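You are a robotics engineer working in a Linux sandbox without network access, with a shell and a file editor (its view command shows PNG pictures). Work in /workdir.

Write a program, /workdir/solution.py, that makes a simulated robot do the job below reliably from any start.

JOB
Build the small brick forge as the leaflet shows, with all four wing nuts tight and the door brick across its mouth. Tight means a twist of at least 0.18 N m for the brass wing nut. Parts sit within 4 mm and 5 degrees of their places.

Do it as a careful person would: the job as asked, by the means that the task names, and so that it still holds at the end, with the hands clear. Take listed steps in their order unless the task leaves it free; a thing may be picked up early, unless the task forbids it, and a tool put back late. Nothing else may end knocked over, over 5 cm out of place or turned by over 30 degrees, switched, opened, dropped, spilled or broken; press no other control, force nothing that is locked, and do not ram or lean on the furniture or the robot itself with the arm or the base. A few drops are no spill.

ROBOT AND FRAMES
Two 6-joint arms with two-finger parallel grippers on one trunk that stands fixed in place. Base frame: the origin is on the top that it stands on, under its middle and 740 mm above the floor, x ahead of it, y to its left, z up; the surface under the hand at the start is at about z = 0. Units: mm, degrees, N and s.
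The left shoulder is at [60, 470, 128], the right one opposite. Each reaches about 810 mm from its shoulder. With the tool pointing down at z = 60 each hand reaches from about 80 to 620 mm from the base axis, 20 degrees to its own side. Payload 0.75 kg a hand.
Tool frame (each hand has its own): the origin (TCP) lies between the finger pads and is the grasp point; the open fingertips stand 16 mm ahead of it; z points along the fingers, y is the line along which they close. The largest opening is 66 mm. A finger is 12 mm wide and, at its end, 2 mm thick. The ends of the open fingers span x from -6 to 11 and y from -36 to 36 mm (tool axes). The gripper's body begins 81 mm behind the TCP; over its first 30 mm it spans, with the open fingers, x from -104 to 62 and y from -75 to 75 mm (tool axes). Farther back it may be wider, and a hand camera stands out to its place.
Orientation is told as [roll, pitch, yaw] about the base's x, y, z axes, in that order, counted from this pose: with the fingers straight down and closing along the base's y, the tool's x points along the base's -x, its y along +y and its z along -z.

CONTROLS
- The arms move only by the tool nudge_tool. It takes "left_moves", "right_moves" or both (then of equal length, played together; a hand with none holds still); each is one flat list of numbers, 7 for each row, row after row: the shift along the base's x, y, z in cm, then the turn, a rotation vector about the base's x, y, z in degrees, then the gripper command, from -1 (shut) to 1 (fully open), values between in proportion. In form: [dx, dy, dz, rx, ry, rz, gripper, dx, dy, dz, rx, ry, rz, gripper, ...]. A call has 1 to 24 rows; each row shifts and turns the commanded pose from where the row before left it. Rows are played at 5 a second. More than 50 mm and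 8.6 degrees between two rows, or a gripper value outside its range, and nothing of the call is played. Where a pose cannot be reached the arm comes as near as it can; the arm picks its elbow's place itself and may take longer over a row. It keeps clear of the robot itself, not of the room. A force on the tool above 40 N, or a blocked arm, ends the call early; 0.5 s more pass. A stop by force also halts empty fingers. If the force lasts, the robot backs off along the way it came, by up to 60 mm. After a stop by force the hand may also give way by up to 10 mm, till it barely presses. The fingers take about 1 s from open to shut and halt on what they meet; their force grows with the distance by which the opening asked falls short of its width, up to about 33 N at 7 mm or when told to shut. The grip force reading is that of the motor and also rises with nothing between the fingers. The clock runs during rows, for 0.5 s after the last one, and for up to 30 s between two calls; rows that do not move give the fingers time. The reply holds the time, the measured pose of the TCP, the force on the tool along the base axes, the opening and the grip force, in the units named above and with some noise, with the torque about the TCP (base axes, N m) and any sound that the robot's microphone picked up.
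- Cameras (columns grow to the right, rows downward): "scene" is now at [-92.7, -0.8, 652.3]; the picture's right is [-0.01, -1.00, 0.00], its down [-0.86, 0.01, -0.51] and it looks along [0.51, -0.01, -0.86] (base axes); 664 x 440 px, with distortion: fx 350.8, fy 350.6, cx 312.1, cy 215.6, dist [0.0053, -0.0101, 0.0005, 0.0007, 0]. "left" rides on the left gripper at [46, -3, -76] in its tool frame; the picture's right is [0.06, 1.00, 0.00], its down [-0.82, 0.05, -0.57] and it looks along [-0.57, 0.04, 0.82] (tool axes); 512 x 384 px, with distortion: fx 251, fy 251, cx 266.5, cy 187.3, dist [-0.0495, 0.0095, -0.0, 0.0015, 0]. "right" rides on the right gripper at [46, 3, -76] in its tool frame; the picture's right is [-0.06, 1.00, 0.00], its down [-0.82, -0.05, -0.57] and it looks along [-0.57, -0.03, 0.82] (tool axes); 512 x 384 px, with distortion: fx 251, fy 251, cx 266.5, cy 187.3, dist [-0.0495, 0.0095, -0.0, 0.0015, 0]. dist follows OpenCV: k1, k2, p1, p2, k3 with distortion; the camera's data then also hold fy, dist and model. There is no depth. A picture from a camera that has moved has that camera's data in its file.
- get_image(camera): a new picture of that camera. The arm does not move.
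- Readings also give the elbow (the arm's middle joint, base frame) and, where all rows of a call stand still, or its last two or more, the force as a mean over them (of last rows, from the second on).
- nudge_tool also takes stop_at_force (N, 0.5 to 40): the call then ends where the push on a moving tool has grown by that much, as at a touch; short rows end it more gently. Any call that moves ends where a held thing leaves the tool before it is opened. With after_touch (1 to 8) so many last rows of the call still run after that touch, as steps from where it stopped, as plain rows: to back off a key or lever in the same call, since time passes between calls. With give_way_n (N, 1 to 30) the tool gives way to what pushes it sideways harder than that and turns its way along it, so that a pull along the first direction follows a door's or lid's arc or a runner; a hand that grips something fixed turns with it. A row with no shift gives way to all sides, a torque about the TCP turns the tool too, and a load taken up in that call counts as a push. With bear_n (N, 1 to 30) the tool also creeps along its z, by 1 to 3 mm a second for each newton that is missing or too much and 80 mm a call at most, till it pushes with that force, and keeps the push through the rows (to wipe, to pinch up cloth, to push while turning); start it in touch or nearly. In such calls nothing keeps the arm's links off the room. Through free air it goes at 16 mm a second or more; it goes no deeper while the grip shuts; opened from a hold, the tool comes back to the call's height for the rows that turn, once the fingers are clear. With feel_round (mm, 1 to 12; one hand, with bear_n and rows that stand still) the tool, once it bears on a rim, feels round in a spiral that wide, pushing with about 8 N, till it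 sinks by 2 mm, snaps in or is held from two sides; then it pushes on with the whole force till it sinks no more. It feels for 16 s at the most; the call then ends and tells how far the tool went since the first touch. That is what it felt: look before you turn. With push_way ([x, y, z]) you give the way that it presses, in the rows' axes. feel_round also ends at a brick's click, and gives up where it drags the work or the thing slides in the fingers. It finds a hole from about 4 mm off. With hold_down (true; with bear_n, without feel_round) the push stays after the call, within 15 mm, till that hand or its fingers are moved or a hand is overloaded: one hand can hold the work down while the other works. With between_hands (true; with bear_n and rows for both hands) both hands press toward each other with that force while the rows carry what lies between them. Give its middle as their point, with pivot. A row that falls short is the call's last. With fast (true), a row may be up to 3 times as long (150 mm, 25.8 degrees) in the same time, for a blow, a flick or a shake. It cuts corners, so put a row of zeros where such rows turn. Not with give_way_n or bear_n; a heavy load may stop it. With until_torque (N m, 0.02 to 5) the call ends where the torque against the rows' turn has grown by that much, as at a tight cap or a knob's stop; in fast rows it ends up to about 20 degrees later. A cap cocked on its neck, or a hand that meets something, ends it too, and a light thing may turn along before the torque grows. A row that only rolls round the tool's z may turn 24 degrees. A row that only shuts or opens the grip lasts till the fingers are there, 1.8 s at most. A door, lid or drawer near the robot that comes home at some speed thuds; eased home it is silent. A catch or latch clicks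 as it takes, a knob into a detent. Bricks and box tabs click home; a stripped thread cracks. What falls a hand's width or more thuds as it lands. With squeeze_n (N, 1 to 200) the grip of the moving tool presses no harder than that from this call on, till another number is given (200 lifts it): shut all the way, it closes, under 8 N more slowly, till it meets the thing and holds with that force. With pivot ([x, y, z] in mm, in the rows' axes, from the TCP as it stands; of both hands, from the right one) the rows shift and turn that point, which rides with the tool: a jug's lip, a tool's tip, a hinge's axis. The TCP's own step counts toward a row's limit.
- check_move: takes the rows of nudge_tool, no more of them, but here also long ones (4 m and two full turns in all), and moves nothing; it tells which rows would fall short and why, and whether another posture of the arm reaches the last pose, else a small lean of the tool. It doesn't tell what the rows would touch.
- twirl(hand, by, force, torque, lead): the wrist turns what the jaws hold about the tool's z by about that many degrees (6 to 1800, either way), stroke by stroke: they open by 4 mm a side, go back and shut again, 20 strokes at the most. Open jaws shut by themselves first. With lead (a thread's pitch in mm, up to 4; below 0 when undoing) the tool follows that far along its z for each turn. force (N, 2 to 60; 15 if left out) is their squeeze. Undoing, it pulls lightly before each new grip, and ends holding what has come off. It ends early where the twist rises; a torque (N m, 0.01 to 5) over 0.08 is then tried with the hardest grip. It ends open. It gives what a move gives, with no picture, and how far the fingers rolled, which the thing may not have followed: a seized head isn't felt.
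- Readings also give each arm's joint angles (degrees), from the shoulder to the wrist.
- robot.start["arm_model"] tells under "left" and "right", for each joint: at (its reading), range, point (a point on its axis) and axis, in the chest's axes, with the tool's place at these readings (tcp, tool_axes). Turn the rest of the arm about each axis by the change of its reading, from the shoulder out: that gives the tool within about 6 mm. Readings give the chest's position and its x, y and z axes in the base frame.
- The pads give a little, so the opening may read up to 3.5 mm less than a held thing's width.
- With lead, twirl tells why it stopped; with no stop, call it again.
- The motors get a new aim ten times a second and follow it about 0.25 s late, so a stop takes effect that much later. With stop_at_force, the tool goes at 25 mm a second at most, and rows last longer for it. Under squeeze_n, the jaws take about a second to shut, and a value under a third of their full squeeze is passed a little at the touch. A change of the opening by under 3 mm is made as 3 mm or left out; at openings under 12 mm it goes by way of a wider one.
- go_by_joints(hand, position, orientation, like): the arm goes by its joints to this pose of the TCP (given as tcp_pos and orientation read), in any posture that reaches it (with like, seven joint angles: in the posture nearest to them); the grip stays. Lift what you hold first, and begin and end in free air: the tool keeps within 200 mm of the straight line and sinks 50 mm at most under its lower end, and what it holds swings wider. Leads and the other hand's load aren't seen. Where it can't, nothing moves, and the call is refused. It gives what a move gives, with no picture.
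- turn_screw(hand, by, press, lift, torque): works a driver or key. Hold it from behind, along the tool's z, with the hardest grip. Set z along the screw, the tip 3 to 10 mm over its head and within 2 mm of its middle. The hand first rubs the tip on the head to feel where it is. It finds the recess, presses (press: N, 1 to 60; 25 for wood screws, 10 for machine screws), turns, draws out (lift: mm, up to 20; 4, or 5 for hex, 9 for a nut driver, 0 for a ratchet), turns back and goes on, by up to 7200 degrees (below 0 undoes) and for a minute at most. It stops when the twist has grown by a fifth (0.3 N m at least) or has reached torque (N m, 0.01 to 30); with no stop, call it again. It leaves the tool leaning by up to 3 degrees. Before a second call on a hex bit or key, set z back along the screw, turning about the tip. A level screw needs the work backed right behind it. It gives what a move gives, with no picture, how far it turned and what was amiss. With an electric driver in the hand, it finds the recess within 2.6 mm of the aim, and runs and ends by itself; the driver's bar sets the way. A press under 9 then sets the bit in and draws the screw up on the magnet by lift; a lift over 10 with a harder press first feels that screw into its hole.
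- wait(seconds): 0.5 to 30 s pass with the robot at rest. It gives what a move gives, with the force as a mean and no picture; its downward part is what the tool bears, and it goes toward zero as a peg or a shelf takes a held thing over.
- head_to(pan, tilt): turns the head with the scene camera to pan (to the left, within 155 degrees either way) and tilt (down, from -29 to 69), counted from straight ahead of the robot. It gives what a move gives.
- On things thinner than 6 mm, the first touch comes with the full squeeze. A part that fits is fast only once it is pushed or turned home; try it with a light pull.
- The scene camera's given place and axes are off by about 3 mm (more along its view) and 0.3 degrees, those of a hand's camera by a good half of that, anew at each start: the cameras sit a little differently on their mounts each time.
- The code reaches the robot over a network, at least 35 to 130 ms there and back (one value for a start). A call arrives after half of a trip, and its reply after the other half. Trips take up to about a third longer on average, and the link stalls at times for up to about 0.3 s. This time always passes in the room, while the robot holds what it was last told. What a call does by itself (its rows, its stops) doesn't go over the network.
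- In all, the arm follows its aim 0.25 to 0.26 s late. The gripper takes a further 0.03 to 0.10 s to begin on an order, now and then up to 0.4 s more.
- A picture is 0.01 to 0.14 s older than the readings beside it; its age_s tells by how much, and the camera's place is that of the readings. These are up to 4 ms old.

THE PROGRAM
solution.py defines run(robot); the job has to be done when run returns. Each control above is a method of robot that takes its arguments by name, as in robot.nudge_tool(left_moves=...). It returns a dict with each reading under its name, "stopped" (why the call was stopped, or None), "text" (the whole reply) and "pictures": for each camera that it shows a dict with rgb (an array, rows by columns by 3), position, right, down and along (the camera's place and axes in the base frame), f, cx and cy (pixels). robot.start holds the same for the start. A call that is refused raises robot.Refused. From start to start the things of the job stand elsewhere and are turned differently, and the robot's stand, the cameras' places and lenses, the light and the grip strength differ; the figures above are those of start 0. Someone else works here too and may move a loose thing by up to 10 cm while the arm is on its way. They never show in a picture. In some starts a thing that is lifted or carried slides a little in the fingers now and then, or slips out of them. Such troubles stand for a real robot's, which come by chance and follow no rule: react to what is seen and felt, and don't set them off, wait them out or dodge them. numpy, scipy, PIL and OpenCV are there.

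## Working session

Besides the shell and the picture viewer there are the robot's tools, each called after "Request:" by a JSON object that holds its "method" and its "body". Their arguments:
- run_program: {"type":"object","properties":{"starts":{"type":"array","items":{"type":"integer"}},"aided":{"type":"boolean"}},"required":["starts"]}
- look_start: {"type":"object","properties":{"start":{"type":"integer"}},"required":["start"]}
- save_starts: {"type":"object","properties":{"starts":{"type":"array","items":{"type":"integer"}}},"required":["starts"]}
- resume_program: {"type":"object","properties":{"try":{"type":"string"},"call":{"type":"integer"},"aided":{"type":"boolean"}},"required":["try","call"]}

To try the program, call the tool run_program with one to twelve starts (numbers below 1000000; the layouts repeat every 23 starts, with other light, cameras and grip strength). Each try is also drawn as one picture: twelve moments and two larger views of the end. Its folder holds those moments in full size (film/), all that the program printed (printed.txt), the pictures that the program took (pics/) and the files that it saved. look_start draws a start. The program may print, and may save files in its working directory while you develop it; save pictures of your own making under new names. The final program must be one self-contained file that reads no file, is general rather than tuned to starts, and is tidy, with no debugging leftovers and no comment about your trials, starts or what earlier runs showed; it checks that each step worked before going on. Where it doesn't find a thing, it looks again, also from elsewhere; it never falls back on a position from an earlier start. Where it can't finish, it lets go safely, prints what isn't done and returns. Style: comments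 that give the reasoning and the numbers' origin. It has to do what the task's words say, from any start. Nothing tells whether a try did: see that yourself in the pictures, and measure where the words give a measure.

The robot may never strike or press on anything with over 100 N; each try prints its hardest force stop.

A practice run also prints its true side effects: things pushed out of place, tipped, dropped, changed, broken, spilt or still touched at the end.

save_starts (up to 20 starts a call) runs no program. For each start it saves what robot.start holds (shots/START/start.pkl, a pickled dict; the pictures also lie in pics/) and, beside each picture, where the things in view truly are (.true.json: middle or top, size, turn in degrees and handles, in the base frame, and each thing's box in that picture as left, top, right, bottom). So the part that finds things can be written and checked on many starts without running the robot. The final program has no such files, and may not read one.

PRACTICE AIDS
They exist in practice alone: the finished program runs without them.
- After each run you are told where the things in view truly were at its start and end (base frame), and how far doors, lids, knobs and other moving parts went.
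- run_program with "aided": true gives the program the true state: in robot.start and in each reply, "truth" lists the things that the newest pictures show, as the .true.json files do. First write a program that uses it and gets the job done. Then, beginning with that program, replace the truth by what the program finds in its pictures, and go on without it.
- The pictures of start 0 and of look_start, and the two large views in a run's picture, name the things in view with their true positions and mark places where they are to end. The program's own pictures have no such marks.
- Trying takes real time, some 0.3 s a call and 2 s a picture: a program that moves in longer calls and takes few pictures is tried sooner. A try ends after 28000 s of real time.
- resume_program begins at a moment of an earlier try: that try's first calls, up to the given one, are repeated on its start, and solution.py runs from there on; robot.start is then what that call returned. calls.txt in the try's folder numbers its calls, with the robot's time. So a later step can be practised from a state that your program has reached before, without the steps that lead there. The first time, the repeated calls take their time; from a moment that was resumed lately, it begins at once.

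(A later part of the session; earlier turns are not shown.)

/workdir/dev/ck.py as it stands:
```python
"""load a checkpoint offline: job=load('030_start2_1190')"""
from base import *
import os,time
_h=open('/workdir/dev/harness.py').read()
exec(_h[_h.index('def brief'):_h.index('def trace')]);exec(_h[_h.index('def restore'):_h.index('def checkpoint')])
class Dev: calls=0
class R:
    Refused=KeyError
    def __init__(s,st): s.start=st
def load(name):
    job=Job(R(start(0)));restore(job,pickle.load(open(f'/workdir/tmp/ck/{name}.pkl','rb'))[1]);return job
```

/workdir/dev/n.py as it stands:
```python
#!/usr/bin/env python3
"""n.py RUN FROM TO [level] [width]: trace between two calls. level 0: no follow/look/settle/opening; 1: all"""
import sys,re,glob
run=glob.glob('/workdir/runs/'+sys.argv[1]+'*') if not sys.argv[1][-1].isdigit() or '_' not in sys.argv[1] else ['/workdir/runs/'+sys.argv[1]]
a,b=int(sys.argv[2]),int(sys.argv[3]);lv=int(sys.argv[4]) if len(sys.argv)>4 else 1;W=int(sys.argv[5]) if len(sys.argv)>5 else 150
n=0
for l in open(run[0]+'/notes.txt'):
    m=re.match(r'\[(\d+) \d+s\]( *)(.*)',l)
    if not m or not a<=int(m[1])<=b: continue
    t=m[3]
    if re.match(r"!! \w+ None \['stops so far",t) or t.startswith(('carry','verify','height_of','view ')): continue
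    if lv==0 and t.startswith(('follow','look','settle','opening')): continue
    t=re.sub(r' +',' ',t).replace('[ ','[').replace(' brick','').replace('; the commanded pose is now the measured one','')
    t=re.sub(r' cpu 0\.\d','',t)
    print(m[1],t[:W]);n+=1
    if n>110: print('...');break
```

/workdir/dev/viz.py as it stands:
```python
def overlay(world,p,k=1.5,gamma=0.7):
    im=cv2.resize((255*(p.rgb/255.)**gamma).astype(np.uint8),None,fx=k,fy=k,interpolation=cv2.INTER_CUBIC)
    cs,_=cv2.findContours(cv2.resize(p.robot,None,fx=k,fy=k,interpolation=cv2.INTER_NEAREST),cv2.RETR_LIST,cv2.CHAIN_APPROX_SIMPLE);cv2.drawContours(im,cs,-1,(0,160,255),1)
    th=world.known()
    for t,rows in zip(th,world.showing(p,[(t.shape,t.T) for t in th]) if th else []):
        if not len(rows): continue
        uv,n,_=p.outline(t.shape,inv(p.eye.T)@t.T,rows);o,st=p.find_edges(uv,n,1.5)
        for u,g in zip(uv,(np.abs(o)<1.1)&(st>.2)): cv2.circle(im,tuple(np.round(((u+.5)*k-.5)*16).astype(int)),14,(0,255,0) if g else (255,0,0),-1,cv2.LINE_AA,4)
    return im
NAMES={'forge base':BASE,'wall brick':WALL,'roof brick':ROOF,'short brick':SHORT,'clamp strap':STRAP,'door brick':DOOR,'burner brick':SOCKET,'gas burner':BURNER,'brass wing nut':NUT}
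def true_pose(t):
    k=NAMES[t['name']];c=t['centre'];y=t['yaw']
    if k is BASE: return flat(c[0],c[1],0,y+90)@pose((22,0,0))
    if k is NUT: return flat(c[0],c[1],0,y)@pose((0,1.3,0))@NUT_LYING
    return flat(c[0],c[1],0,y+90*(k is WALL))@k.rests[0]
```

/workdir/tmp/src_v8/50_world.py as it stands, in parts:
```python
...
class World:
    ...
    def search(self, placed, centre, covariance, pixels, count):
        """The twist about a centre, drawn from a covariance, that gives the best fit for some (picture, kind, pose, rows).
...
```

```bash
cd /workdir; python3 dev/n.py 037_start186 805 945 9 190 | grep -v "look \|follow 1 14\|!! nudge\|settle.* 0 calls" | head -130 | cut -c1-170
```

```text
805 follow 6 20 contact lag [-1. -0.1 -1. ] at [443.9 4.6 171. ] q3 43 F [-7.9, -12.8, -3.1] w 31.9
806 follow 1 6 contact lag [-0.5 -0.2 6.9] at [444.1 4.5 171.1] q3 42 F [-1.1, -3.6, -15.2] w 31.9
808 follow 3 14 lag [-1.4 -0.3 0.2] at [446.8 4.6 202.1] q3 33 F [-8.7, -12.1, -5.3] w 42.0
808 screw_down wing nut@[446.6 6.4 147. ]/116
809 follow 1 42 lag [-1.3 -0.9 -2.5] at [231.3 -539.1 272.5] q3 111 F [6.0, -0.8, 2.3] w 42.0
810 follow 2 42 lag [-3.1 1.1 1.8] at [447.3 8.2 191.3] q3 32 F [-11.3, 14.2, -6.9] w 42.0
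811 height 7.3 wing nut@[446.8 6.8 146.4]/114 [([409.0, 55.0, 74.0], 101.0), ([449.0, 2.0, 154.0], 115.0)]
811 run_down left wing nut@[446.8 6.8 146.4]/114 [[-0.56 0.8 0.22]
813 follow 1 10 contact lag [0.3 -0.5 2.8] at [444.2 10.1 161.7] q3 45 F [12.1, -16.5, 4.2] w 24.0
814 roll 14 -> 89.5 tips [-52. 59.7 146.5] [-53.5 58.1 146.4] lean 19.8 q3 45 tw 0.09 w 24.0 15.8
817 follow 1 10 contact lag [0.6 -1.2 2.4] at [443.9 10.8 162. ] q3 45 F [12.5, -16.9, 3.2] w 23.8
818 roll -129 -> -20.5 tips [-51.8 59. 146.8] [-58.4 61. 155.3] lean 21.6 q3 44 tw 0.2 w 23.8 17.5
821 height 6.74 wing nut@[446.6 6.7 145.9]/-4 [([409.0, 55.0, 74.0], 101.0), ([449.0, 2.0, 153.0], -4.0)]
821 run_down left wing nut@[446.6 6.7 145.9]/-4 [[-0.56 0.8 0.22]
823 follow 1 10 contact lag [0.5 0.4 1.8] at [443.8 9.2 162.1] q3 44 F [12.4, -16.1, 3.9] w 24.5
824 roll -51 -> 19.4 tips [-51.4 60.5 146.9] [-50.7 60.6 146. ] lean 19.9 q3 45 tw 0.03 w 24.5 16.6
825 roll 19 -> 89.7 tips [-50.7 60.6 146. ] [-53.1 57.3 147. ] lean 19.5 q3 45 tw 0.07 w 16.6 16.8
828 follow 1 10 contact lag [-1.2 -0.6 2.4] at [445.4 10.2 161.2] q3 44 F [2.6, -2.6, 4.2] w 23.8
829 roll -126 -> -18.1 tips [-53.2 59.9 146. ] [-52. 61.3 145.5] lean 20.0 q3 45 tw 0.01 w 23.8 16.8
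830 roll -18 -> 89.4 tips [-52. 61.3 145.5] [-35. 67.5 142. ] lean 19.2 q3 45 tw 0.07 w 16.8 18.2
833 height 5.7 wing nut@[447. 6.7 144.8]/48 [([409.0, 55.0, 74.0], 101.0), ([449.0, 2.0, 153.0], 49.0)]
833 tighten left wing nut@[447. 6.7 144.8]/48 [[-0.56 0.8 0.22]
835 follow 1 10 contact lag [0.5 -0.2 1.8] at [444.2 9.7 161. ] q3 45 F [12.0, -15.6, 3.7] w 24.2
837 roll -101 -> -34.6 tips [-51.5 59.5 145.4] [-51.9 59.8 145.5] lean 19.9 q3 45 tw 0.09 w 13.7 13.2
838 roll -35 -> 32.1 tips [-51.9 59.8 145.5] [-51. 60.4 145.7] lean 19.9 q3 45 tw 0.07 w 13.2 13.2
839 roll 32 -> 98.8 tips [-51. 60.4 145.7] [-51.5 59.5 145.8] lean 19.8 q3 45 tw 0.02 w 13.2 13.4
842 follow 1 42 lag [-0.9 -0.2 3.9] at [445.6 9.8 186.3] q3 36 F [6.1, -8.0, 4.4] w 42.5
843 height 5.23 wing nut@[446.7 6.5 144.4]/-136 [([409.0, 55.0, 74.0], 101.0), ([449.0, 2.0, 152.0], -136.0)]
843 run_down left wing nut@[446.7 6.5 144.4]/-136 [[-0.56 0.8 0.22]
845 follow 1 10 contact lag [0.1 -1. 2.5] at [444.3 10.3 159.9] q3 45 F [12.9, -15.5, 3.7] w 24.5
846 roll -97 -> -3.7 tips [-52. 59.4 144.7] [-51. 60.9 145.9] lean 19.9 q3 44 tw 0.06 w 24.5 16.8
847 roll -4 -> 89.4 tips [-51. 60.9 145.9] [-51.9 59.3 145.5] lean 19.8 q3 45 tw 0.05 w 16.8 16.6
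850 follow 1 10 contact lag [0.5 -0. 2.4] at [443.9 9.4 159.5] q3 45 F [6.0, -7.8, 10.5] w 24.7
851 roll -128 -> -67.7 STOP tips [-51.5 60.4 144.3] [-48.4 59.3 143.9] lean 19.2 q3 45 tw 0.01 w 24.7 13.9
854 height 4.26 wing nut@[446.6 6.4 143.4]/22 [([409.0, 55.0, 74.0], 101.0), ([449.0, 2.0, 152.0], 22.0)]
854 run_down left wing nut@[446.6 6.4 143.4]/22 [[-0.56 0.8 0.22]
856 follow 1 10 contact lag [1.5 1.4 0.6] at [442.6 7.9 161.2] q3 44 F [10.7, -16.5, 4.1] w 24.2
857 roll -76 -> 6.8 tips [-50. 61.6 146. ] [-51.4 59.9 147.5] lean 20.0 q3 45 tw 0.03 w 24.2 17.5
858 roll 7 -> 89.6 tips [-51.4 59.9 147.5] [-50.7 59.8 147.1] lean 19.9 q3 45 tw 0.06 w 17.5 16.3
861 follow 1 10 contact lag [0.1 -0.4 1.7] at [443.9 9.8 160.1] q3 45 F [13.3, -14.3, 4.7] w 24.2
862 roll -127 -> -18.8 tips [-51.7 60. 145. ] [-51.8 59.2 148.3] lean 20.1 q3 45 tw 0.03 w 24.2 17.3
863 roll -19 -> 89.8 tips [-51.8 59.2 148.3] [-50.5 59.1 147.2] lean 19.9 q3 45 tw 0.02 w 17.3 16.6
866 follow 1 10 contact lag [-0.8 -0.6 1. ] at [444.7 10.2 160.8] q3 45 F [1.4, -0.9, 4.2] w 24.5
867 roll -129 -> -19.9 tips [-52.5 59.8 145.7] [-50.6 60. 144.4] lean 19.8 q3 45 tw 0.08 w 24.5 16.3
868 roll -20 -> 89.6 tips [-50.6 60. 144.4] [-52.1 59.5 144.1] lean 19.8 q3 45 tw 0.06 w 16.3 15.8
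871 follow 1 10 contact lag [0.2 0.2 1.8] at [443.5 9.5 160. ] q3 45 F [12.5, -15.8, 4.4] w 24.0
872 roll -129 -> -19.9 tips [-51.1 60.2 144.8] [-50.5 60.4 146.8] lean 20.2 q3 46 tw 0.05 w 24.0 16.3
873 roll -20 -> 89.6 tips [-50.5 60.4 146.8] [-50.3 58.8 146.2] lean 19.9 q3 46 tw 0.08 w 16.3 16.3
876 follow 1 10 contact lag [0.2 -0.1 0.7] at [443.4 10.1 161.1] q3 45 F [2.0, -3.2, 3.5] w 24.5
877 roll -130 -> -75.4 tips [-51.2 59.6 146. ] [-55.5 59. 146. ] lean 20.4 q3 46 tw 0.05 w 24.5 18.0
878 roll -75 -> -20.0 tips [-55.5 59. 146. ] [-51.3 59. 144.7] lean 19.7 q3 45 tw -0.01 w 18.0 17.5
879 roll -20 -> 34.2 tips [-51.3 59. 144.7] [-48.6 62. 145.2] lean 20.1 q3 45 tw 0.1 w 17.5 17.5
880 roll 34 -> 89.6 tips [-48.6 62. 145.2] [-50.8 59.1 144.9] lean 19.7 q3 45 tw 0.08 w 17.5 16.6
883 follow 1 10 contact lag [-0.1 -0. 1.9] at [443.6 10.1 159.9] q3 45 F [13.1, -15.8, 3.4] w 23.5
884 roll -129 -> -75.1 tips [-51.4 59.5 144.7] [-53.9 57.6 146.3] lean 20.1 q3 46 tw 0.1 w 23.5 17.0
885 roll -75 -> -20.1 tips [-53.9 57.6 146.3] [-51.1 59.7 150.3] lean 20.3 q3 45 tw 0.06 w 17.0 16.6
886 roll -20 -> 35.0 tips [-51.1 59.7 150.3] [-46.9 60.4 150.6] lean 20.1 q3 45 tw 0.08 w 16.6 16.3
887 roll 35 -> 90.0 tips [-46.9 60.4 150.6] [-49.2 59.1 150.6] lean 20.1 q3 45 tw 0.03 w 16.3 17.3
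890 follow 1 10 contact lag [0. -0.7 1.5] at [443.3 11. 160.3] q3 46 F [12.6, -16.0, 3.7] w 24.2
891 roll -129 -> -74.9 tips [-51.3 58.7 145.1] [-57.6 55.1 147.5] lean 20.0 q3 46 tw 0.0 w 24.2 17.5
894 height 1.15 wing nut@[446.8 6.2 140.3]/70 [([409.0, 55.0, 74.0], 101.0), ([449.0, 2.0, 149.0], 70.0)]
894 tighten left wing nut@[446.8 6.2 140.3]/70 [[-0.56 0.8 0.22]
896 follow 1 10 contact lag [3.9 2.3 2.2] at [440.6 6.8 156.1] q3 45 F [12.6, -15.5, 3.9] w 23.5
899 settle [4. 2.3 2.2 -0.1 -0.4 0.1] -> [-4.27 -3.6 -2.35 -0.01 0.05 -2.29] 3 calls
900 follow 1 6 lag [0. -0.1 -2. ] at [448.6 12.5 160.3] q3 45 F [4.3, -7.7, 12.3] w 24.2
901 follow 1 6 lag [-0.2 0.2 -2. ] at [448.8 12.2 160.3] q3 44 F [-12.4, 13.0, 13.6] w 24.7
902 follow 1 6 lag [0.1 0. -1.9] at [448.8 12.1 160.2] q3 44 F [-13.4, 14.7, 13.5] w 24.7
904 roll -123 -> -58.6 tips [-52.6 57.6 143.4] [-53.5 59.5 145. ] lean 20.9 q3 47 tw 0.07 w 13.7 13.2
905 roll -59 -> 8.0 tips [-53.5 59.5 145. ] [-52.7 64. 144.9] lean 23.5 q3 51 tw 0.15 w 13.2 12.7
906 roll 8 -> 76.1 tips [-52.7 64. 144.9] [-45.3 64.5 144.5] lean 22.9 q3 51 tw 0.16 w 12.7 13.7
909 follow 1 42 lag [-4.3 -1.6 21.6] at [447.7 11.8 168.2] q3 38 F [-5.0, 5.9, -1.1] w 42.0
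911 height 2.23 wing nut@[446.8 6.1 141.4]/-25 [([409.0, 54.0, 74.0], 101.0), ([449.0, 2.0, 148.0], -25.0)]
911 tighten left wing nut@[446.8 6.1 141.4]/-25 [[-0.56 0.8 0.22]
913 follow 1 10 contact lag [0.6 0.3 -1.6] at [443.8 8.6 161. ] q3 45 F [10.9, -16.0, 5.3] w 24.0
914 follow 1 6 lag [0.1 -0.1 -1.7] at [443.8 8.6 161.1] q3 45 F [-6.2, 7.2, 0.8] w 24.0
915 follow 1 6 lag [-0.4 0.3 -1.3] at [444.3 8.2 160.7] q3 45 F [1.9, -2.9, 10.3] w 23.8
916 follow 1 6 lag [-0. 0. -1.4] at [444.4 8.1 160.7] q3 44 F [-7.6, 9.0, 5.7] w 24.0
918 roll -29 -> 19.3 tips [-54.3 60.5 144.8] [-51.6 62.8 146.2] lean 20.6 q3 45 tw 0.1 w 13.0 12.2
919 roll 19 -> 69.2 tips [-51.6 62.8 146.2] [-48.2 62.3 146. ] lean 20.8 q3 47 tw 0.1 w 12.2 12.7
920 roll 69 -> 119.3 tips [-48.2 62.3 146. ] [-50.3 58.7 146.5] lean 21.1 q3 49 tw -0.0 w 12.7 11.8
923 follow 1 42 lag [-0.6 0. 11.3] at [444.4 9.7 178.5] q3 38 F [3.0, -5.8, 3.5] w 42.5
924 height 1.49 wing nut@[446.7 6.2 140.6]/-163 [([409.0, 54.0, 74.0], 101.0), ([449.0, 2.0, 148.0], -163.0)]
...
```

```bash
cd /workdir; python3 dev/n.py 037_start186 924 965 9 190 | grep -v "look \|follow 1 14\|!! nudge\|settle.* 0 calls" | head -40 | cut -c1-170; cat > dev/tn.py <<'P'
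import re,sys
for d in sys.argv[1:]:
    out=[];cur=None
    for l in open(d+'/notes.txt'):
        t=re.sub(r'^\[\d+ \d+s\]\s*','',l)
        if t.startswith('screw_down'): cur=dict(s='',tw=0,lean=0,h=0);out.append(cur)
        elif cur is None: continue
        elif t.startswith('run_down'): cur['s']+='f'
        elif t.startswith('tighten'): cur['s']+='T'
        elif t.startswith('height '): cur['h']=float(t.split()[1])
        elif t.startswith('roll'):
            m=re.search(r'lean (\S+) q3 \S+ tw (\S+) w \S+ (\S+)',t);cur['lean'],cur['tw'],cur['w']=map(float,m.groups())
    print(d[-8:],' | '.join(f"{c['s']:8s} l{c['lean']:.0f} tw{c['tw']:.2f} h{c['h']:.1f}" for c in out))
P
python3 dev/tn.py runs/037_*; python3 dev/rel.py runs/037_*
```

```text
924 height 1.49 wing nut@[446.7 6.2 140.6]/-163 [([409.0, 54.0, 74.0], 101.0), ([449.0, 2.0, 148.0], -163.0)]
924 run_down left wing nut@[446.7 6.2 140.6]/-163 [[-0.56 0.8 0.22]
926 follow 1 10 contact lag [-1.5 -0.8 -0.3] at [445.1 10.7 162.1] q3 44 F [12.0, -15.7, 4.2] w 24.2
927 roll -72 -> -18.3 tips [-53. 59.3 146.9] [-49.5 60. 146.1] lean 20.0 q3 46 tw -0.0 w 24.2 17.0
928 roll -18 -> 34.8 tips [-49.5 60. 146.1] [-48.4 58.9 147. ] lean 19.7 q3 45 tw 0.16 w 17.0 18.7
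929 roll 35 -> 89.8 STOP tips [-48.4 58.9 147. ] [-56.3 54.5 147.5] lean 19.7 q3 45 tw 0.03 w 18.7 17.0
933 height 0.31 wing nut@[447.1 6.3 139.4]/137 [([409.0, 54.0, 74.0], 101.0), ([450.0, 2.0, 148.0], 136.0)]
933 tighten left wing nut@[447.1 6.3 139.4]/137 [[-0.56 0.8 0.22]
935 follow 1 10 contact lag [-1.6 -2.1 -1.3] at [446.1 11.4 159.6] q3 45 F [12.5, -14.7, 5.4] w 24.0
938 settle [-1.6 -2.1 -1.3 -0. 0.1 -0.3] -> [-1.1 -0.72 -1.09 0.24 0.18 2.4 ] 3 calls
940 roll -7 -> 40.6 STOP tips [-52.8 60.9 144.1] [-50.4 61.2 145.1] lean 20.4 q3 45 tw -0.05 w 12.7 12.7
941 roll 41 -> 43.2 tips [-50.4 61.2 145.1] [-50.2 61.3 145.3] lean 20.4 q3 45 tw 0.21 w 12.7 12.7
942 roll 43 -> 46.0 tips [-50.2 61.3 145.3] [-50.1 61.3 145.4] lean 20.4 q3 45 tw 0.34 w 12.7 13.0
943 roll 46 -> 48.6 tips [-50.1 61.3 145.4] [-50. 61.2 145.4] lean 20.3 q3 45 tw 0.59 w 13.0 13.2
947 follow 1 42 lag [0.2 -0.3 5.3] at [443.5 10.6 184.5] q3 37 F [-9.1, 11.7, -4.9] w 42.0
948 height 0.62 wing nut@[447.3 6.3 139.8]/115 [([409.0, 54.0, 74.0], 101.0), ([450.0, 2.0, 148.0], 116.0)]
949 CHECKPOINT step 13 call 949
949 step 13
950 inspect wing nut@[469.3 -237.5 0. ]/0
951 follow 2 42 lag [-0.5 1.8 -5.3] at [230.5 538.2 275.3] q3 111 F [5.6, 1.9, 2.8] w 42.0
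952 follow 1 42 lag [0.5 1.2 2.5] at [444.9 -238.2 72.2] q3 100 F [-5.2, -3.6, 1.2] w 66.0
953 found [('wing nut@[467.4 -233.4 8.3]/56', 0.89)]
954 route [6.519033581455003,Stop(right <[476.6 -239.7 16.3] y146 t180> o53 d0),Goal(<[446.2 -262.4 9.3] y-143 t112> False),Stop(right <[439.6 -253.4 17.3] y-53 t180> o42
954 grasp wing nut@[467.4 -233.4 8.3]/56 Stop(right <[476.6 -239.7 16.3] y146 t180> o53 d0)
955 follow 1 42 lag [-0.7 -1.2 -0.9] at [477.3 -238.5 67.2] q3 80 F [-8.9, -4.8, -2.2] w 53.0
957 follow 3 14 lag [0.3 0.5 0.4] at [475.7 -240.4 37.9] q3 83 F [0.1, 0.6, 3.6] w 53.0
960 follow 1 10 contact lag [1.7 -0.1 1.3] at [475.1 -239.1 20.4] q3 85 F [6.9, 3.5, -1.4] w 53.0
961 settle [1.7 -0.1 0.4 -0.1 -0.2 0. ] -> [0.21 -0.79 0.16 -0.35 0.17 0.03] 1 calls
962 follow 1 6 contact lag [-1. -0.7 -2.5] at [476.5 -238.4 18.3] q3 84 F [-8.8, -4.6, 4.6] w 53.3
963 opening (24.5,) 32.2 20.1
964 follow 3 14 lag [1.6 0.5 1.2] at [474.5 -242. 46.9] q3 83 F [2.1, 1.6, -5.7] w 32.2
965 place Goal(<[446.2 -262.4 9.3] y-143 t112> False) Stop(right <[439.6 -253.4 17.3] y-53 t180> o42 d0)
start184 ffT      l1 tw0.48 h0.8 | ffT      l0 tw0.46 h1.0 | fffT     l0 tw0.42 h1.4 | ffT      l0 tw0.60 h1.5
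start185 ffTTTfT  l6 tw0.42 h1.6 | ffT      l0 tw0.60 h0.9 | ffT      l0 tw0.45 h1.4 | ffT      l0 tw0.53 h1.4
start186 ffT      l2 tw0.46 h0.8 | fffT     l1 tw0.62 h1.1 | ffTffTTfT l20 tw0.59 h0.6 | ffT      l0 tw0.49 h0.9
start187 ffT      l0 tw0.50 h1.1 | ffT      l3 tw0.44 h1.0 | ffT      l0 tw0.45 h1.4 | fffT     l0 tw0.54 h1.1
start188 ffT      l0 tw0.45 h0.8 | fffT     l0 tw0.54 h0.9 | ffT      l0 tw0.48 h1.0 | ffT      l0 tw0.43 h1.1
start189 ffT      l0 tw0.44 h1.1 | ffT      l0 tw0.41 h0.9 | ffT      l0 tw0.48 h0.6 | ffT      l0 tw0.44 h0.8
start190 ffT      l2 tw0.53 h0.9 | fffT     l0 tw0.45 h0.8 | fffT     l0 tw0.40 h1.0 | fffT     l0 tw0.43 h1.0
start191 fffT     l0 tw0.44 h0.8 | ffTfT    l4 tw0.52 h1.5 | ffT      l0 tw0.43 h1.1 | ffT      l0 tw0.39 h1.1
start192 ffT      l0 tw0.45 h1.2 | ffT      l10 tw0.47 h1.3 | ffT      l0 tw0.48 h1.0 | ffT      l0 tw0.45 h1.9
start193 ffT      l4 tw0.43 h0.7 | ffT      l0 tw0.41 h1.0 | ffT      l1 tw0.47 h0.9 | ffT      l0 tw0.40 h0.9
start194 ffT      l0 tw0.47 h0.6 | ffTfT    l2 tw0.39 h0.8 | ffT      l0 tw0.46 h0.7 | ffT      l0 tw0.47 h1.3
start195 ffT      l4 tw0.47 h0.5 | ffT      l6 tw0.42 h0.8 | ffT      l0 tw0.45 h0.8 | ffT      l0 tw0.42 h0.9
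037_start184 sh d0 -1,1,2>-1,1,0 | sh d0 1,2,4>-1,1,0 | bu d0 -1,-1,1>-1,1,0 | do d0 -1,-3,1>-1,-2,0
037_start185 sh d3 -3,-3,2>-1,1,0 | sh d0 1,0,10>7,-3,0 | bu d0 -1,-1,0>-1,-1,0 | do d0 0,1,1>-1,0,0
037_start186 sh d0 3,0,0>-0,1,0 | sh d0 -1,-0,3>-1,-1,0 | bu d0 -1,-1,1>-2,-1,0 | do d0 1,-0,0>2,-0,0
037_start187 sh d3 -1,-1,0>1,-1,0 | sh d0 0,0,1>-1,0,0 | bu d0 -1,1,0>-2,0,0 | do d0 2,0,0>-0,-0,0
037_start188 sh d0 0,1,2>0,1,0 | sh d0 0,-0,2>0,-0,0 | bu d0 -1,-0,1>-1,1,0 | do d0 0,1,1>-0,-1,0
037_start189 sh d0 -1,2,1>-1,1,0 | sh d0 0,2,0>-1,1,0 | bu d0 -1,1,0>-1,1,0 | do d0 -1,-1,0>-1,-1,0
037_start190 sh d3 1,1,3>0,1,0 | sh d0 0,-1,5>0,0,0 | bu d0 -1,-1,0>1,1,0 | do d0 -0,-0,0>-0,1,0
037_start191 sh d0 -1,-0,0>-1,-0,0 | sh d0 -1,-0,1>-1,-0,0 | bu d0 1,-0,0>1,-0,0 | do d0 1,-1,0>-0,-1,0
037_start192 sh d0 -2,0,3>-3,0,0 | sh d0 -1,0,4>-1,0,0 | bu d0 -1,0,1>-1,0,0 | do d0 0,-1,0>0,-1,0
037_start193 sh d0 0,0,5>0,0,0 | sh d0 -1,-1,2>0,1,0 | bu d0 1,0,2>0,0,0 | do d0 0,-1,0>-1,0,0
037_start194 sh d3 -1,0,0>0,1,0 | sh d0 -1,-1,3>-1,-1,0 | bu d0 -2,0,0>-2,0,0 | do d0 1,0,0>0,0,0
037_start195 sh d3 0,0,0>0,-1,0 | sh d0 0,0,2>0,0,0 | bu d0 2,1,0>-1,2,0 | do d0 0,1,0>0,1,0
```

```bash
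cd /workdir; grep -n "check_place.*short\|step 5\|step 6" runs/037_start185/notes.txt | head; python3 - <<'P'
import pickle,numpy as np
f=open('runs/037_start185/pics.pkl','rb');last=None
while True:
    try: c,cam,_,truth,_=pickle.load(f)
    except EOFError: break
    s=[(t['centre'],t['yaw']) for t in truth or [] if t['name'].startswith('short') and t['centre'][2]>70]
    if s and s!=last: print(c,cam,s);last=s
P
```

```text
201:[162 298s]     check_place right short brick@[394.7 -91.2  54. ]/90 <[58. -0. 54.] y90 t0>
286:[244 438s] CHECKPOINT step 5 call 244
287:[244 438s] step 5
322:[275 483s]     check_place right short brick@[394.6 -91.1  85.9]/-90 <[58. -0. 86.] y-90 t0>
327:[279 487s] CHECKPOINT step 6 call 279
328:[279 487s] step 6
149 right [([392.0, -89.0, 107.0], 90.0)]
151 right [([395.0, -91.0, 79.0], 90.0)]
256 right [([395.0, -91.0, 129.0], 90.0)]
258 right [([392.0, -90.0, 123.0], 90.0)]
262 right [([391.0, -93.0, 117.0], 90.0)]
265 right [([392.0, -92.0, 122.0], 90.0)]
269 right [([394.0, -90.0, 96.0], 90.0)]
276 right [([400.0, -93.0, 86.0], 89.0)]
608 right [([401.0, -93.0, 86.0], 89.0)]
618 right [([400.0, -93.0, 86.0], 89.0)]
```

```bash
cd /workdir; python3 dev/n.py 037_start185 255 282 9 230; ls runs/037_start185/ov | awk -F. '$1>=255 && $1<=280'
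```

```text
255 follow 8 30 lag [-1.5 -0.5 0.9] at [396.2 -92.5 137.4] q3 70 F [-0.4, 0.5, 3.5] w 35.1
256 look right corr [0.4 -0.1 -0.3] 0.1 burner:0.82 base:0.85 wall b:0.90 door b:0.87 wall b:0.85 wall b:0.95 short *:1.00
256 thread_in right . 32.0
257 follow 1 10 lag [0.8 -1.2 -1. ] at [394. -91.7 131. ] q3 73 F [10.4, 9.7, 0.3] w 35.1
258 look right corr [0. 0. 0.] 0.0 burner:0.86 wall b:0.76 base:0.74 door b:0.77 wall b:1.00 wall b:0.72 short *:0.96
260 settle [0.7 -1.3 -1. 0. 0.1 -0.3] -> [0.15 -0.02 -1. 0.4 0.31 0.06] 2 calls
261 follow 1 6 contact lag [1.2 1.3 -6.2] at [393.2 -94.1 125.3] q3 73 F [0.7, -0.2, 7.0] w 35.1
262 look right corr [-0.1 -0.1 -0.1] 0.0 burner:0.88 base:0.75 wall b:0.66 door b:0.75 wall b:1.00 wall b:0.80 short *:0.94
263 follow 1 6 contact lag [1.3 1.4 0.6] at [391.8 -95.6 129.6] q3 74 F [2.6, 1.7, -4.3] w 35.1
264 follow 1 10 lag [0.8 0.7 -0.3] at [393.9 -93.7 130.3] q3 74 F [-7.1, -7.0, -1.1] w 35.1
265 look right corr [-0.1 -0.1 -0.1] 0.0 burner:0.86 wall b:0.70 base:0.89 door b:0.84 wall b:1.00 wall b:0.78 short *:0.94
266 settle [0.9 0.9 -0.2 0.4 0.2 0.1] -> [0.54 0.71 -0.42 0.28 0.28 0.03] 1 calls
267 follow 1 6 contact lag [0.4 0. -4.4] at [393.6 -93.7 123.4] q3 74 F [-1.1, -1.5, 4.8] w 35.4
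268 follow 3 9 contact lag [-1. 0.7 -7.3] at [395.8 -93.8 103.3] q3 77 F [2.0, -0.2, 9.7] w 35.4
269 look right corr [0.1 0.1 -0. ] 0.0 burner:0.81 base:0.78 wall b:0.82 door b:0.64 wall b:0.84 wall b:0.23 short *:0.47(4.5,2.9)
272 settle [-1.2 -3.1 -8.9 16. 0.1 -0. ] -> [-0.18 -0.58 -1.31 0.1 -0.06 0.52] 3 calls
273 follow 1 9.0 contact lag [-1.4 0.9 -1.9] at [396. -97.3 93.2] q3 91 F [-4.7, 1.2, 6.2] w 35.4
274 opening (np.float64(45.0),) 45.2 0.1
275 follow 4 14 lag [-9.6 13.5 3. ] at [407.5 -112.9 134.2] q3 87 F [1.2, 0.9, -5.2] w 45.2
275 check_place right short@[394.6 -91.1 85.9]/-90 <[58. -0. 86.] y-90 t0>
276 look right corr [0.2 -0. 0.4] 0.0 burner:0.84 base:0.66 wall b:0.91 wall b:0.87 door b:1.00 wall b:0.86 short :0.52(7.1,0.2)
277 follow 1 42 lag [-9. 7.6 0.8] at [402.9 -107.3 178.5] q3 54 F [-9.1, -10.0, -3.9] w 66.0
278 look right corr [-0.5 0.2 -0.2] 0.0 base:0.67 burner:0.84 door b:0.82 wall b:0.94 wall b:0.84 wall b:0.64 short :0.58(2.4,0.1)
279 CHECKPOINT step 6 call 279
279 step 6
280 look scene base:0.99 roof b:1.00 burner:0.98 wall b:0.81 strap:0.94 strap:1.00 wall b:1.00 burner:0.98 short :0.42 roof b:0.94 wall b:0.97 short :1.00 door b:0.95 wall b:1.00
280 route [0.0,Stop(right <[44.3 -194.5 24. ] y-156 t180> o66 d0),Goal(<[387.5 -91.1 117.9] y-90 t0> True),Stop(right <[387.6 -111.1 126. ] y-90 t180> o59 d0)]
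280 grasp roof@[62.6 -186.4 16. ]/-156 Stop(right <[44.3 -194.5 24. ] y-156 t180> o66 d0)
281 follow 2 42 lag [-2. 2.7 -1.4] at [46.3 -197.2 75.4] q3 129 F [-0.2, 1.4, 3.5] w 66.0
282 look right corr [-0.1 -0.6 -0.5] 0.1 base:0.84 wall b:0.97 wall b:0.96 roof b:1.00(0.7,0.2)
0256.jpg
0258.jpg
0262.jpg
0265.jpg
0269.jpg
0276.jpg
0278.jpg
0280.jpg
```

```bash
cd /workdir; cat dev/ov.py; python3 dev/ov.py 037_start185 265 269 276 278
```

```text
#!/usr/bin/env python3
"""ov.py RUN n n n ... -> tmp/a.png"""
import sys,cv2,numpy as np,glob
run=sys.argv[1];ims=[]
for n in sys.argv[2:]:
    tag='d' if n.endswith('d') else '';f=f'/workdir/runs/{run}/ov/{int(n.rstrip("d")):04d}{tag}.jpg';im=cv2.imread(f)
    im=cv2.resize(im,(640,480),interpolation=cv2.INTER_AREA) if len(sys.argv)>4 else cv2.resize(im,(768,576));cv2.putText(im,n,(4,16),0,0.6,(0,255,255));ims.append(im)
c=3 if len(ims) not in (2,4) else 2
if len(ims)==1: c=1
while len(ims)%c: ims.append(ims[0]*0)
cv2.imwrite('/workdir/tmp/a.png',np.vstack([np.hstack(ims[i:i+c]) for i in range(0,len(ims),c)]))
```

View /workdir/tmp/a.png

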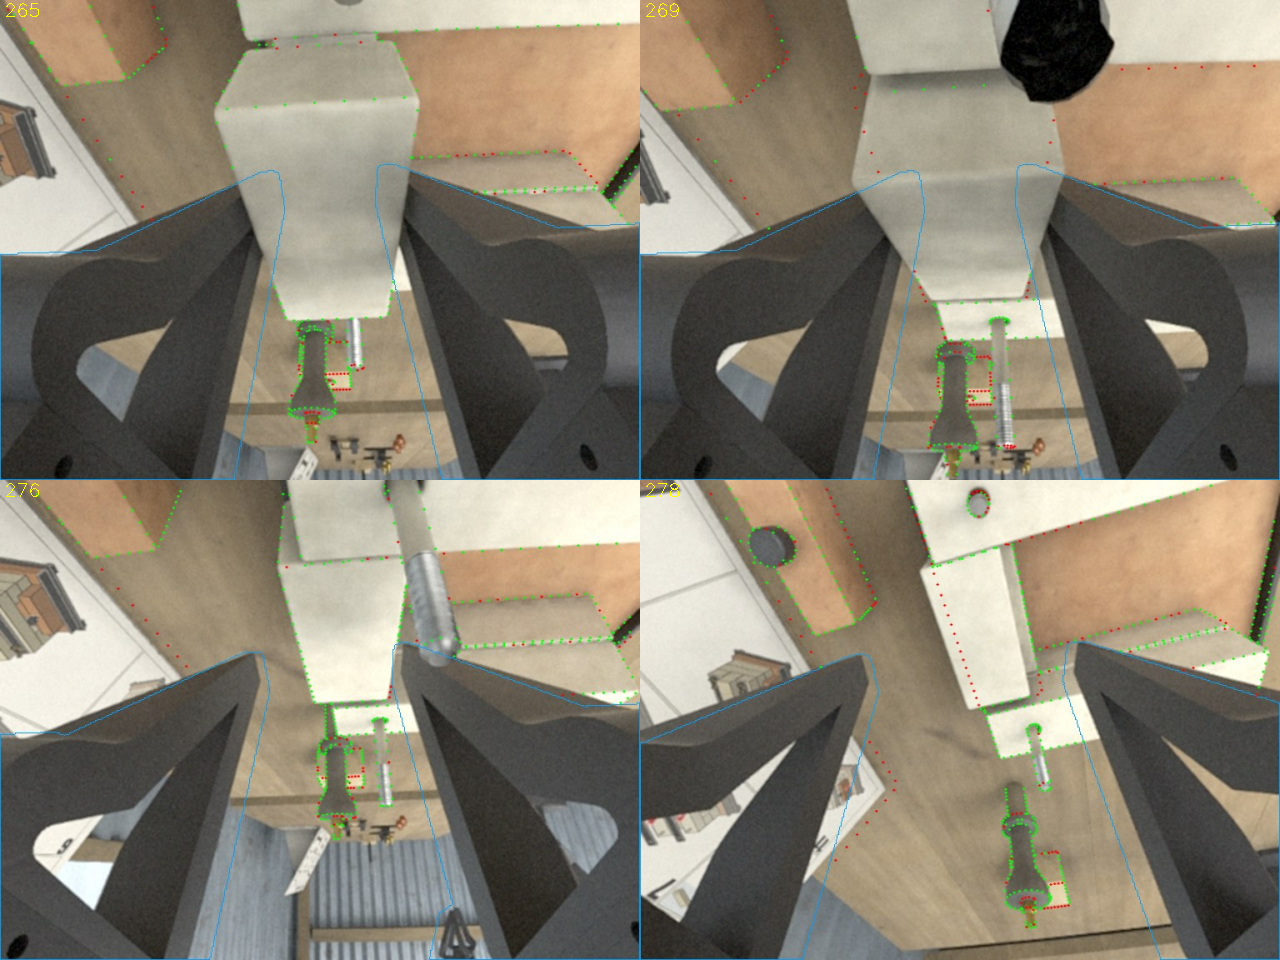

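```bash
cd /workdir; cat > dev/end.py <<'P'
#!/usr/bin/env python3
"""last seen true offset of each part from its place, in the forge's frame"""
import sys,pickle,numpy as np
PL={'wall':[(0,y,z,0) for y in (59,-59) for z in (54,86)],'short':[(58,0,54,90),(58,0,86,90)],'roof':[(x,0,118,90) for x in (51,-51)],'clamp':[(x,0,136.5,90) for x in (51,-51)],
 'brass':[(x,y,148,None) for x in (51,-51) for y in (59,-59)],'burner':[(0,0,130,90)],'gas':[(0,0,181.5,None)],'door':[(-95,0,75,90)]}
for run in sys.argv[1:]:
    f=open(run+'/pics.pkl','rb');base=None;last={}
    while True:
        try: c,cam,_,truth,_=pickle.load(f)
        except EOFError: break
        for t in truth or []:
            if 'base' in t['name']: base=t
        if not base: continue
        y=np.radians(base['yaw']+90);R=np.array([[np.cos(y),-np.sin(y)],[np.sin(y),np.cos(y)]]);o=np.array(base['centre'][:2])+R[:,0]*21.5
        for t in truth or []:
            k=t['name'].split()[0]
            for i,p in enumerate(PL.get(k,[])):
                d=np.r_[(np.array(t['centre'][:2])-o)@R,t['centre'][2]]-p[:3]
                if np.linalg.norm(d)<15: last[k,i]=(c,d,0 if p[3] is None else (t['yaw']-base['yaw']-90-p[3]+90)%180-90,t.get('tilt'))
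    miss=[(k,i) for k in PL for i in range(len(PL[k])) if (k,i) not in last]
    worst=sorted(last.items(),key=lambda kv:-np.linalg.norm(kv[1][1]))[:3]
    print(run[-12:],'unseen',miss,' '.join(f'{k}{i}@{c}:{np.linalg.norm(d):.1f}({d[0]:.0f},{d[1]:.0f},{d[2]:.0f})/{a:.0f}' for (k,i),(c,d,a,_) in worst),'maxyaw',max(abs(v[2]) for v in last.values()))
P
python3 dev/end.py runs/037_* runs/036_start1{70,75,77,78,80,81,82} runs/035_*; cat dev/replay.py; cat dev/t_inhand.py | head -30
```

```text
037_start184 unseen [] door0@996:2.5(-1,-2,0)/1 gas0@996:2.0(-1,1,-0)/0 clamp1@996:1.9(-2,-1,-0)/0 maxyaw 90.0
037_start185 unseen [] short1@1083:7.2(6,-3,0)/-1 wall2@1105:1.8(-2,-1,0)/-90 wall1@1105:1.8(-2,1,0)/-90 maxyaw 90.0
037_start186 unseen [('brass', 0)] gas0@1238:2.2(-2,0,-0)/0 door0@1238:2.1(2,-0,0)/0 burner0@1238:2.1(-2,0,0)/0 maxyaw 90.0
037_start187 unseen [] short0@1110:1.7(2,-1,0)/0 wall1@1135:1.7(2,-1,0)/-90 burner0@1135:1.5(-1,0,0)/0 maxyaw 90.0
037_start188 unseen [] gas0@1086:1.7(-1,1,-0)/0 clamp1@1086:1.7(1,2,-0)/-1 clamp0@1086:1.0(1,1,-0)/-1 maxyaw 90.0
037_start189 unseen [] gas0@1078:1.7(2,1,-0)/0 wall3@1078:1.7(-0,2,0)/-90 roof0@1078:1.7(-1,1,0)/0 maxyaw 90.0
037_start190 unseen [] gas0@1072:2.4(1,-2,-0)/0 wall3@1072:1.9(1,1,0)/-90 burner0@1072:1.7(1,-1,0)/0 maxyaw 90.0
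037_start191 unseen [] gas0@1012:1.6(1,-0,-0)/0 short1@969:1.6(2,-0,0)/0 burner0@1012:1.5(1,-0,0)/0 maxyaw 90.0
037_start192 unseen [] wall0@1078:1.8(2,1,0)/-90 short0@1027:1.5(-2,0,0)/0 wall3@1078:1.5(2,0,0)/-90 maxyaw 90.0
037_start193 unseen [] roof1@1059:1.8(2,1,0)/0 clamp0@1059:1.2(0,1,-0)/0 clamp1@1059:1.2(0,1,-0)/-1 maxyaw 90.0
037_start194 unseen [] gas0@1077:2.7(-2,1,-0)/0 clamp0@1077:1.9(-2,-1,-0)/0 wall3@1077:1.8(-2,1,0)/-90 maxyaw 90.0
037_start195 unseen [] clamp0@998:2.1(0,2,-0)/0 burner0@998:2.1(-0,2,0)/1 roof0@998:1.8(2,1,0)/0 maxyaw 90.0
036_start170 unseen [] wall3@946:1.8(2,-1,0)/-90 clamp1@946:1.6(2,0,-0)/0 short1@884:1.5(2,0,0)/0 maxyaw 90.0
036_start175 unseen [] clamp0@1101:2.0(0,2,-0)/1 wall1@1101:1.9(-2,1,0)/-90 wall3@1101:1.8(-1,1,0)/-89 maxyaw 90.0
036_start177 unseen [] gas0@1018:2.1(-2,-1,-0)/0 short1@959:2.0(-2,-1,0)/0 roof0@1018:2.0(-2,-1,0)/0 maxyaw 90.0
036_start178 unseen [] door0@1039:2.8(1,-3,0)/1 short1@968:1.7(-1,1,0)/1 short0@976:1.5(1,1,0)/0 maxyaw 90.0
036_start180 unseen [] wall0@976:1.6(-2,-1,0)/-90 clamp0@976:1.6(-1,0,-0)/0 roof1@976:1.6(-1,-1,0)/0 maxyaw 90.0
036_start181 unseen [] wall2@1035:1.8(-2,-1,0)/-90 short0@963:1.8(-2,1,0)/0 clamp0@1035:1.6(-2,0,-0)/0 maxyaw 90.0
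036_start182 unseen [] gas0@986:2.3(-1,-2,-0)/0 clamp0@986:1.7(-0,-2,-0)/0 burner0@986:1.4(0,-1,0)/0 maxyaw 90.0
035_start139 unseen [] door0@1045:3.9(-2,-2,3)/0 clamp0@1045:1.9(2,1,-0)/0 roof1@1045:1.8(2,1,0)/0 maxyaw 90.0
035_start140 unseen [] door0@1013:2.4(2,1,0)/-1 roof1@1013:1.7(1,-2,0)/0 short1@1013:1.6(-1,-1,0)/0 maxyaw 90.0
035_start141 unseen [('burner', 0), ('gas', 0), ('door', 0)] wall3@1172:1.7(-2,-1,0)/-90 roof0@1172:1.5(-1,-0,0)/0 wall0@1172:1.4(-0,1,0)/-90 maxyaw 90.0
035_start142 unseen [] door0@1011:2.5(2,0,0)/0 clamp1@1011:1.6(-1,-1,-0)/0 wall2@1011:1.6(1,1,0)/-90 maxyaw 90.0
035_start143 unseen [] short0@944:2.7(1,3,0)/0 roof1@999:1.6(-2,-0,0)/0 roof0@999:1.5(-1,-0,0)/0 maxyaw 90.0
035_start144 unseen [] door0@995:2.6(-3,1,0)/0 short0@916:2.4(1,-2,0)/0 clamp1@995:1.2(1,1,-0)/0 maxyaw 90.0
035_start146 unseen [] short0@973:2.1(0,2,0)/0 clamp0@1027:1.2(-0,-1,-0)/0 clamp1@1027:1.2(-0,-1,-0)/0 maxyaw 90.0
035_start149 unseen [] gas0@1038:2.7(2,1,-0)/0 burner0@1038:2.5(2,0,0)/0 wall1@1038:1.8(2,-1,0)/-90 maxyaw 90.0
035_start151 unseen [] door0@1013:2.8(0,-3,0)/0 short1@968:1.6(2,1,0)/0 roof1@1013:1.6(-1,-1,0)/0 maxyaw 90.0
035_start153 unseen [] burner0@1017:2.0(2,-1,0)/0 wall1@1017:1.9(1,-1,0)/-90 roof0@1017:1.6(2,-0,0)/0 maxyaw 90.0
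035_start157 unseen [('door', 0)] gas0@1332:2.7(-1,-2,-0)/0 roof0@1332:1.5(-1,0,0)/0 burner0@1332:1.3(-0,-1,0)/0 maxyaw 90.0
035_start160 unseen [] wall0@1043:1.5(2,0,0)/-90 door0@1043:1.5(2,0,0)/0 clamp0@1043:1.2(-0,-1,-0)/0 maxyaw 90.0
"""a robot that replays the pictures of a run"""
from ck import *
exec(open('/workdir/dev/viz.py').read())
def pictures(run):
    f=open(f'/workdir/runs/{run}/pics.pkl','rb');meta=[]
    while True:
        try: meta.append(pickle.load(f)[:4])
        except EOFError: break
    files=sorted((x for x in glob.glob(f'/workdir/runs/{run}/pics/*.png') if not os.path.basename(x).startswith('000')),key=lambda x:int(os.path.basename(x).split('_')[0]))
    assert len(files)==len(meta),(len(files),len(meta))
    return [(c,cam,m,tr,fn) for (c,cam,m,tr),fn in zip(meta,files)]
def data(p): return {'pictures':{p[1]:dict(p[2],rgb=cv2.imread(p[4])[:,:,::-1].copy())}}
class Replay(R):
    def get_image(s,camera): s.cur=s.queue.pop(0);assert s.cur[1]==camera;return data(s.cur)
    def head_to(s,**k): pass
"""door in the fingers: replay the looks after the pick"""
from replay import *
import re
def told_tool(w,arm,p): return Picture(data(p)['pictures'][p[1]]).told
cases=[('035_start157',978,[982,986,988,998]),('035_start142',None,[970]),('035_start143',None,[987]),('032_start115',None,[970,974]),('032_start127',None,[1013,1017,1019]),('032_start129',None,[1173,1177,1179]),('030_start45',None,[1057,1061]),('035_start151',None,[1002,1004]),('035_start146',None,[1017,1019]),('035_start153',None,[1007,1009]),('035_start144',None,[981,983]),('035_start149',None,[1026,1028]),('035_start160',None,[1028,1030])]
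if os.environ.get('PATCH'): exec(open(os.environ['PATCH']).read())
ims=[]
for run,_,calls in cases[int(sys.argv[1])::int(sys.argv[2])]:
    notes=open(f'/workdir/runs/{run}/notes.txt').read()
    ck=re.search(r'CHECKPOINT step 16 call (\d+)',notes)[1];job=load(f'{run}_{ck}');w=job.world;r=Replay(start(0));w.robot=r
    P={p[0]:p for p in pictures(run)};side=P[calls[0]][1];arm=w.arms[side=='right'];door=w.known(DOOR)[0]
    first=pictures(run);j=json.load(open(f'/workdir/runs/{run}/pics/000_{side}.json'))
    moves=[];f=open(f'/workdir/runs/{run}/moves.pkl','rb')
    while True:
        try: moves.append(pickle.load(f))
        except EOFError: break
    def at(c): return [m for m in moves if m['call']<c and m['side']==side][-1]['q']
    lift=max(c for c in P if c<calls[0] and P[c][1]==side)
    g=[l for l in notes.split('\n') if re.search(r' (grasp|pick) door',l) and int(l[1:].split()[0])<lift][-1]
    v=[float(x) for x in re.findall(r'-?\d+\.?\d*',g.split(' door')[1])]
    T=flat(*v[:4]);gr=min(grips(DOOR,False),key=lambda k:max(norm((T@k.tool)[:3,3]-v[4:7]),abs((yaw_of(T@k.tool)-v[7]+180)%360-180),abs(tilt_of(T@k.tool)-v[8])))
    other=w.arms[side=='left'];s=1 if other.side=='left' else -1;other.q=other.reach(grip_at((230,s*540,270),180+25*s,0,0))
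    arm.q=at(lift);arm.width=19;arm.load,arm.grip=door,gr;w.set(door,arm.T@inv(gr.tool),IN_HAND,arm);out=[]
    for c in [lift]+calls:
        arm.q=at(c);r.queue=[P[c]];t0=time.time();p=job.look(arm)
        tr=[t for t in P[c][3] if 'door' in t['name']];b=[t for q in first for t in q[3] or [] if 'base' in t['name'] and q[0]<=c][-1]
        L=inv(w.base.T)@door.T
        out.append(f"{c}: s{p.supports.get(door,0):.2f} yaw {(yaw_of(L))%180-90:.0f}/{(tr[0]['yaw']-b['yaw']+90)%180-90 if tr else 0:.0f} tilt {tilt_of(door.T):.0f}/{tr[0].get('tilt') if tr else 0} {time.time()-t0:.0f}s" if c!=lift else f"s{p.supports.get(door,0):.2f}")
        if c==calls[0]: cv2.imwrite(f'/workdir/tmp/ih_{run}.png',overlay(w,p)[:,:,::-1])
    print(run,' | '.join(out),flush=True)
```

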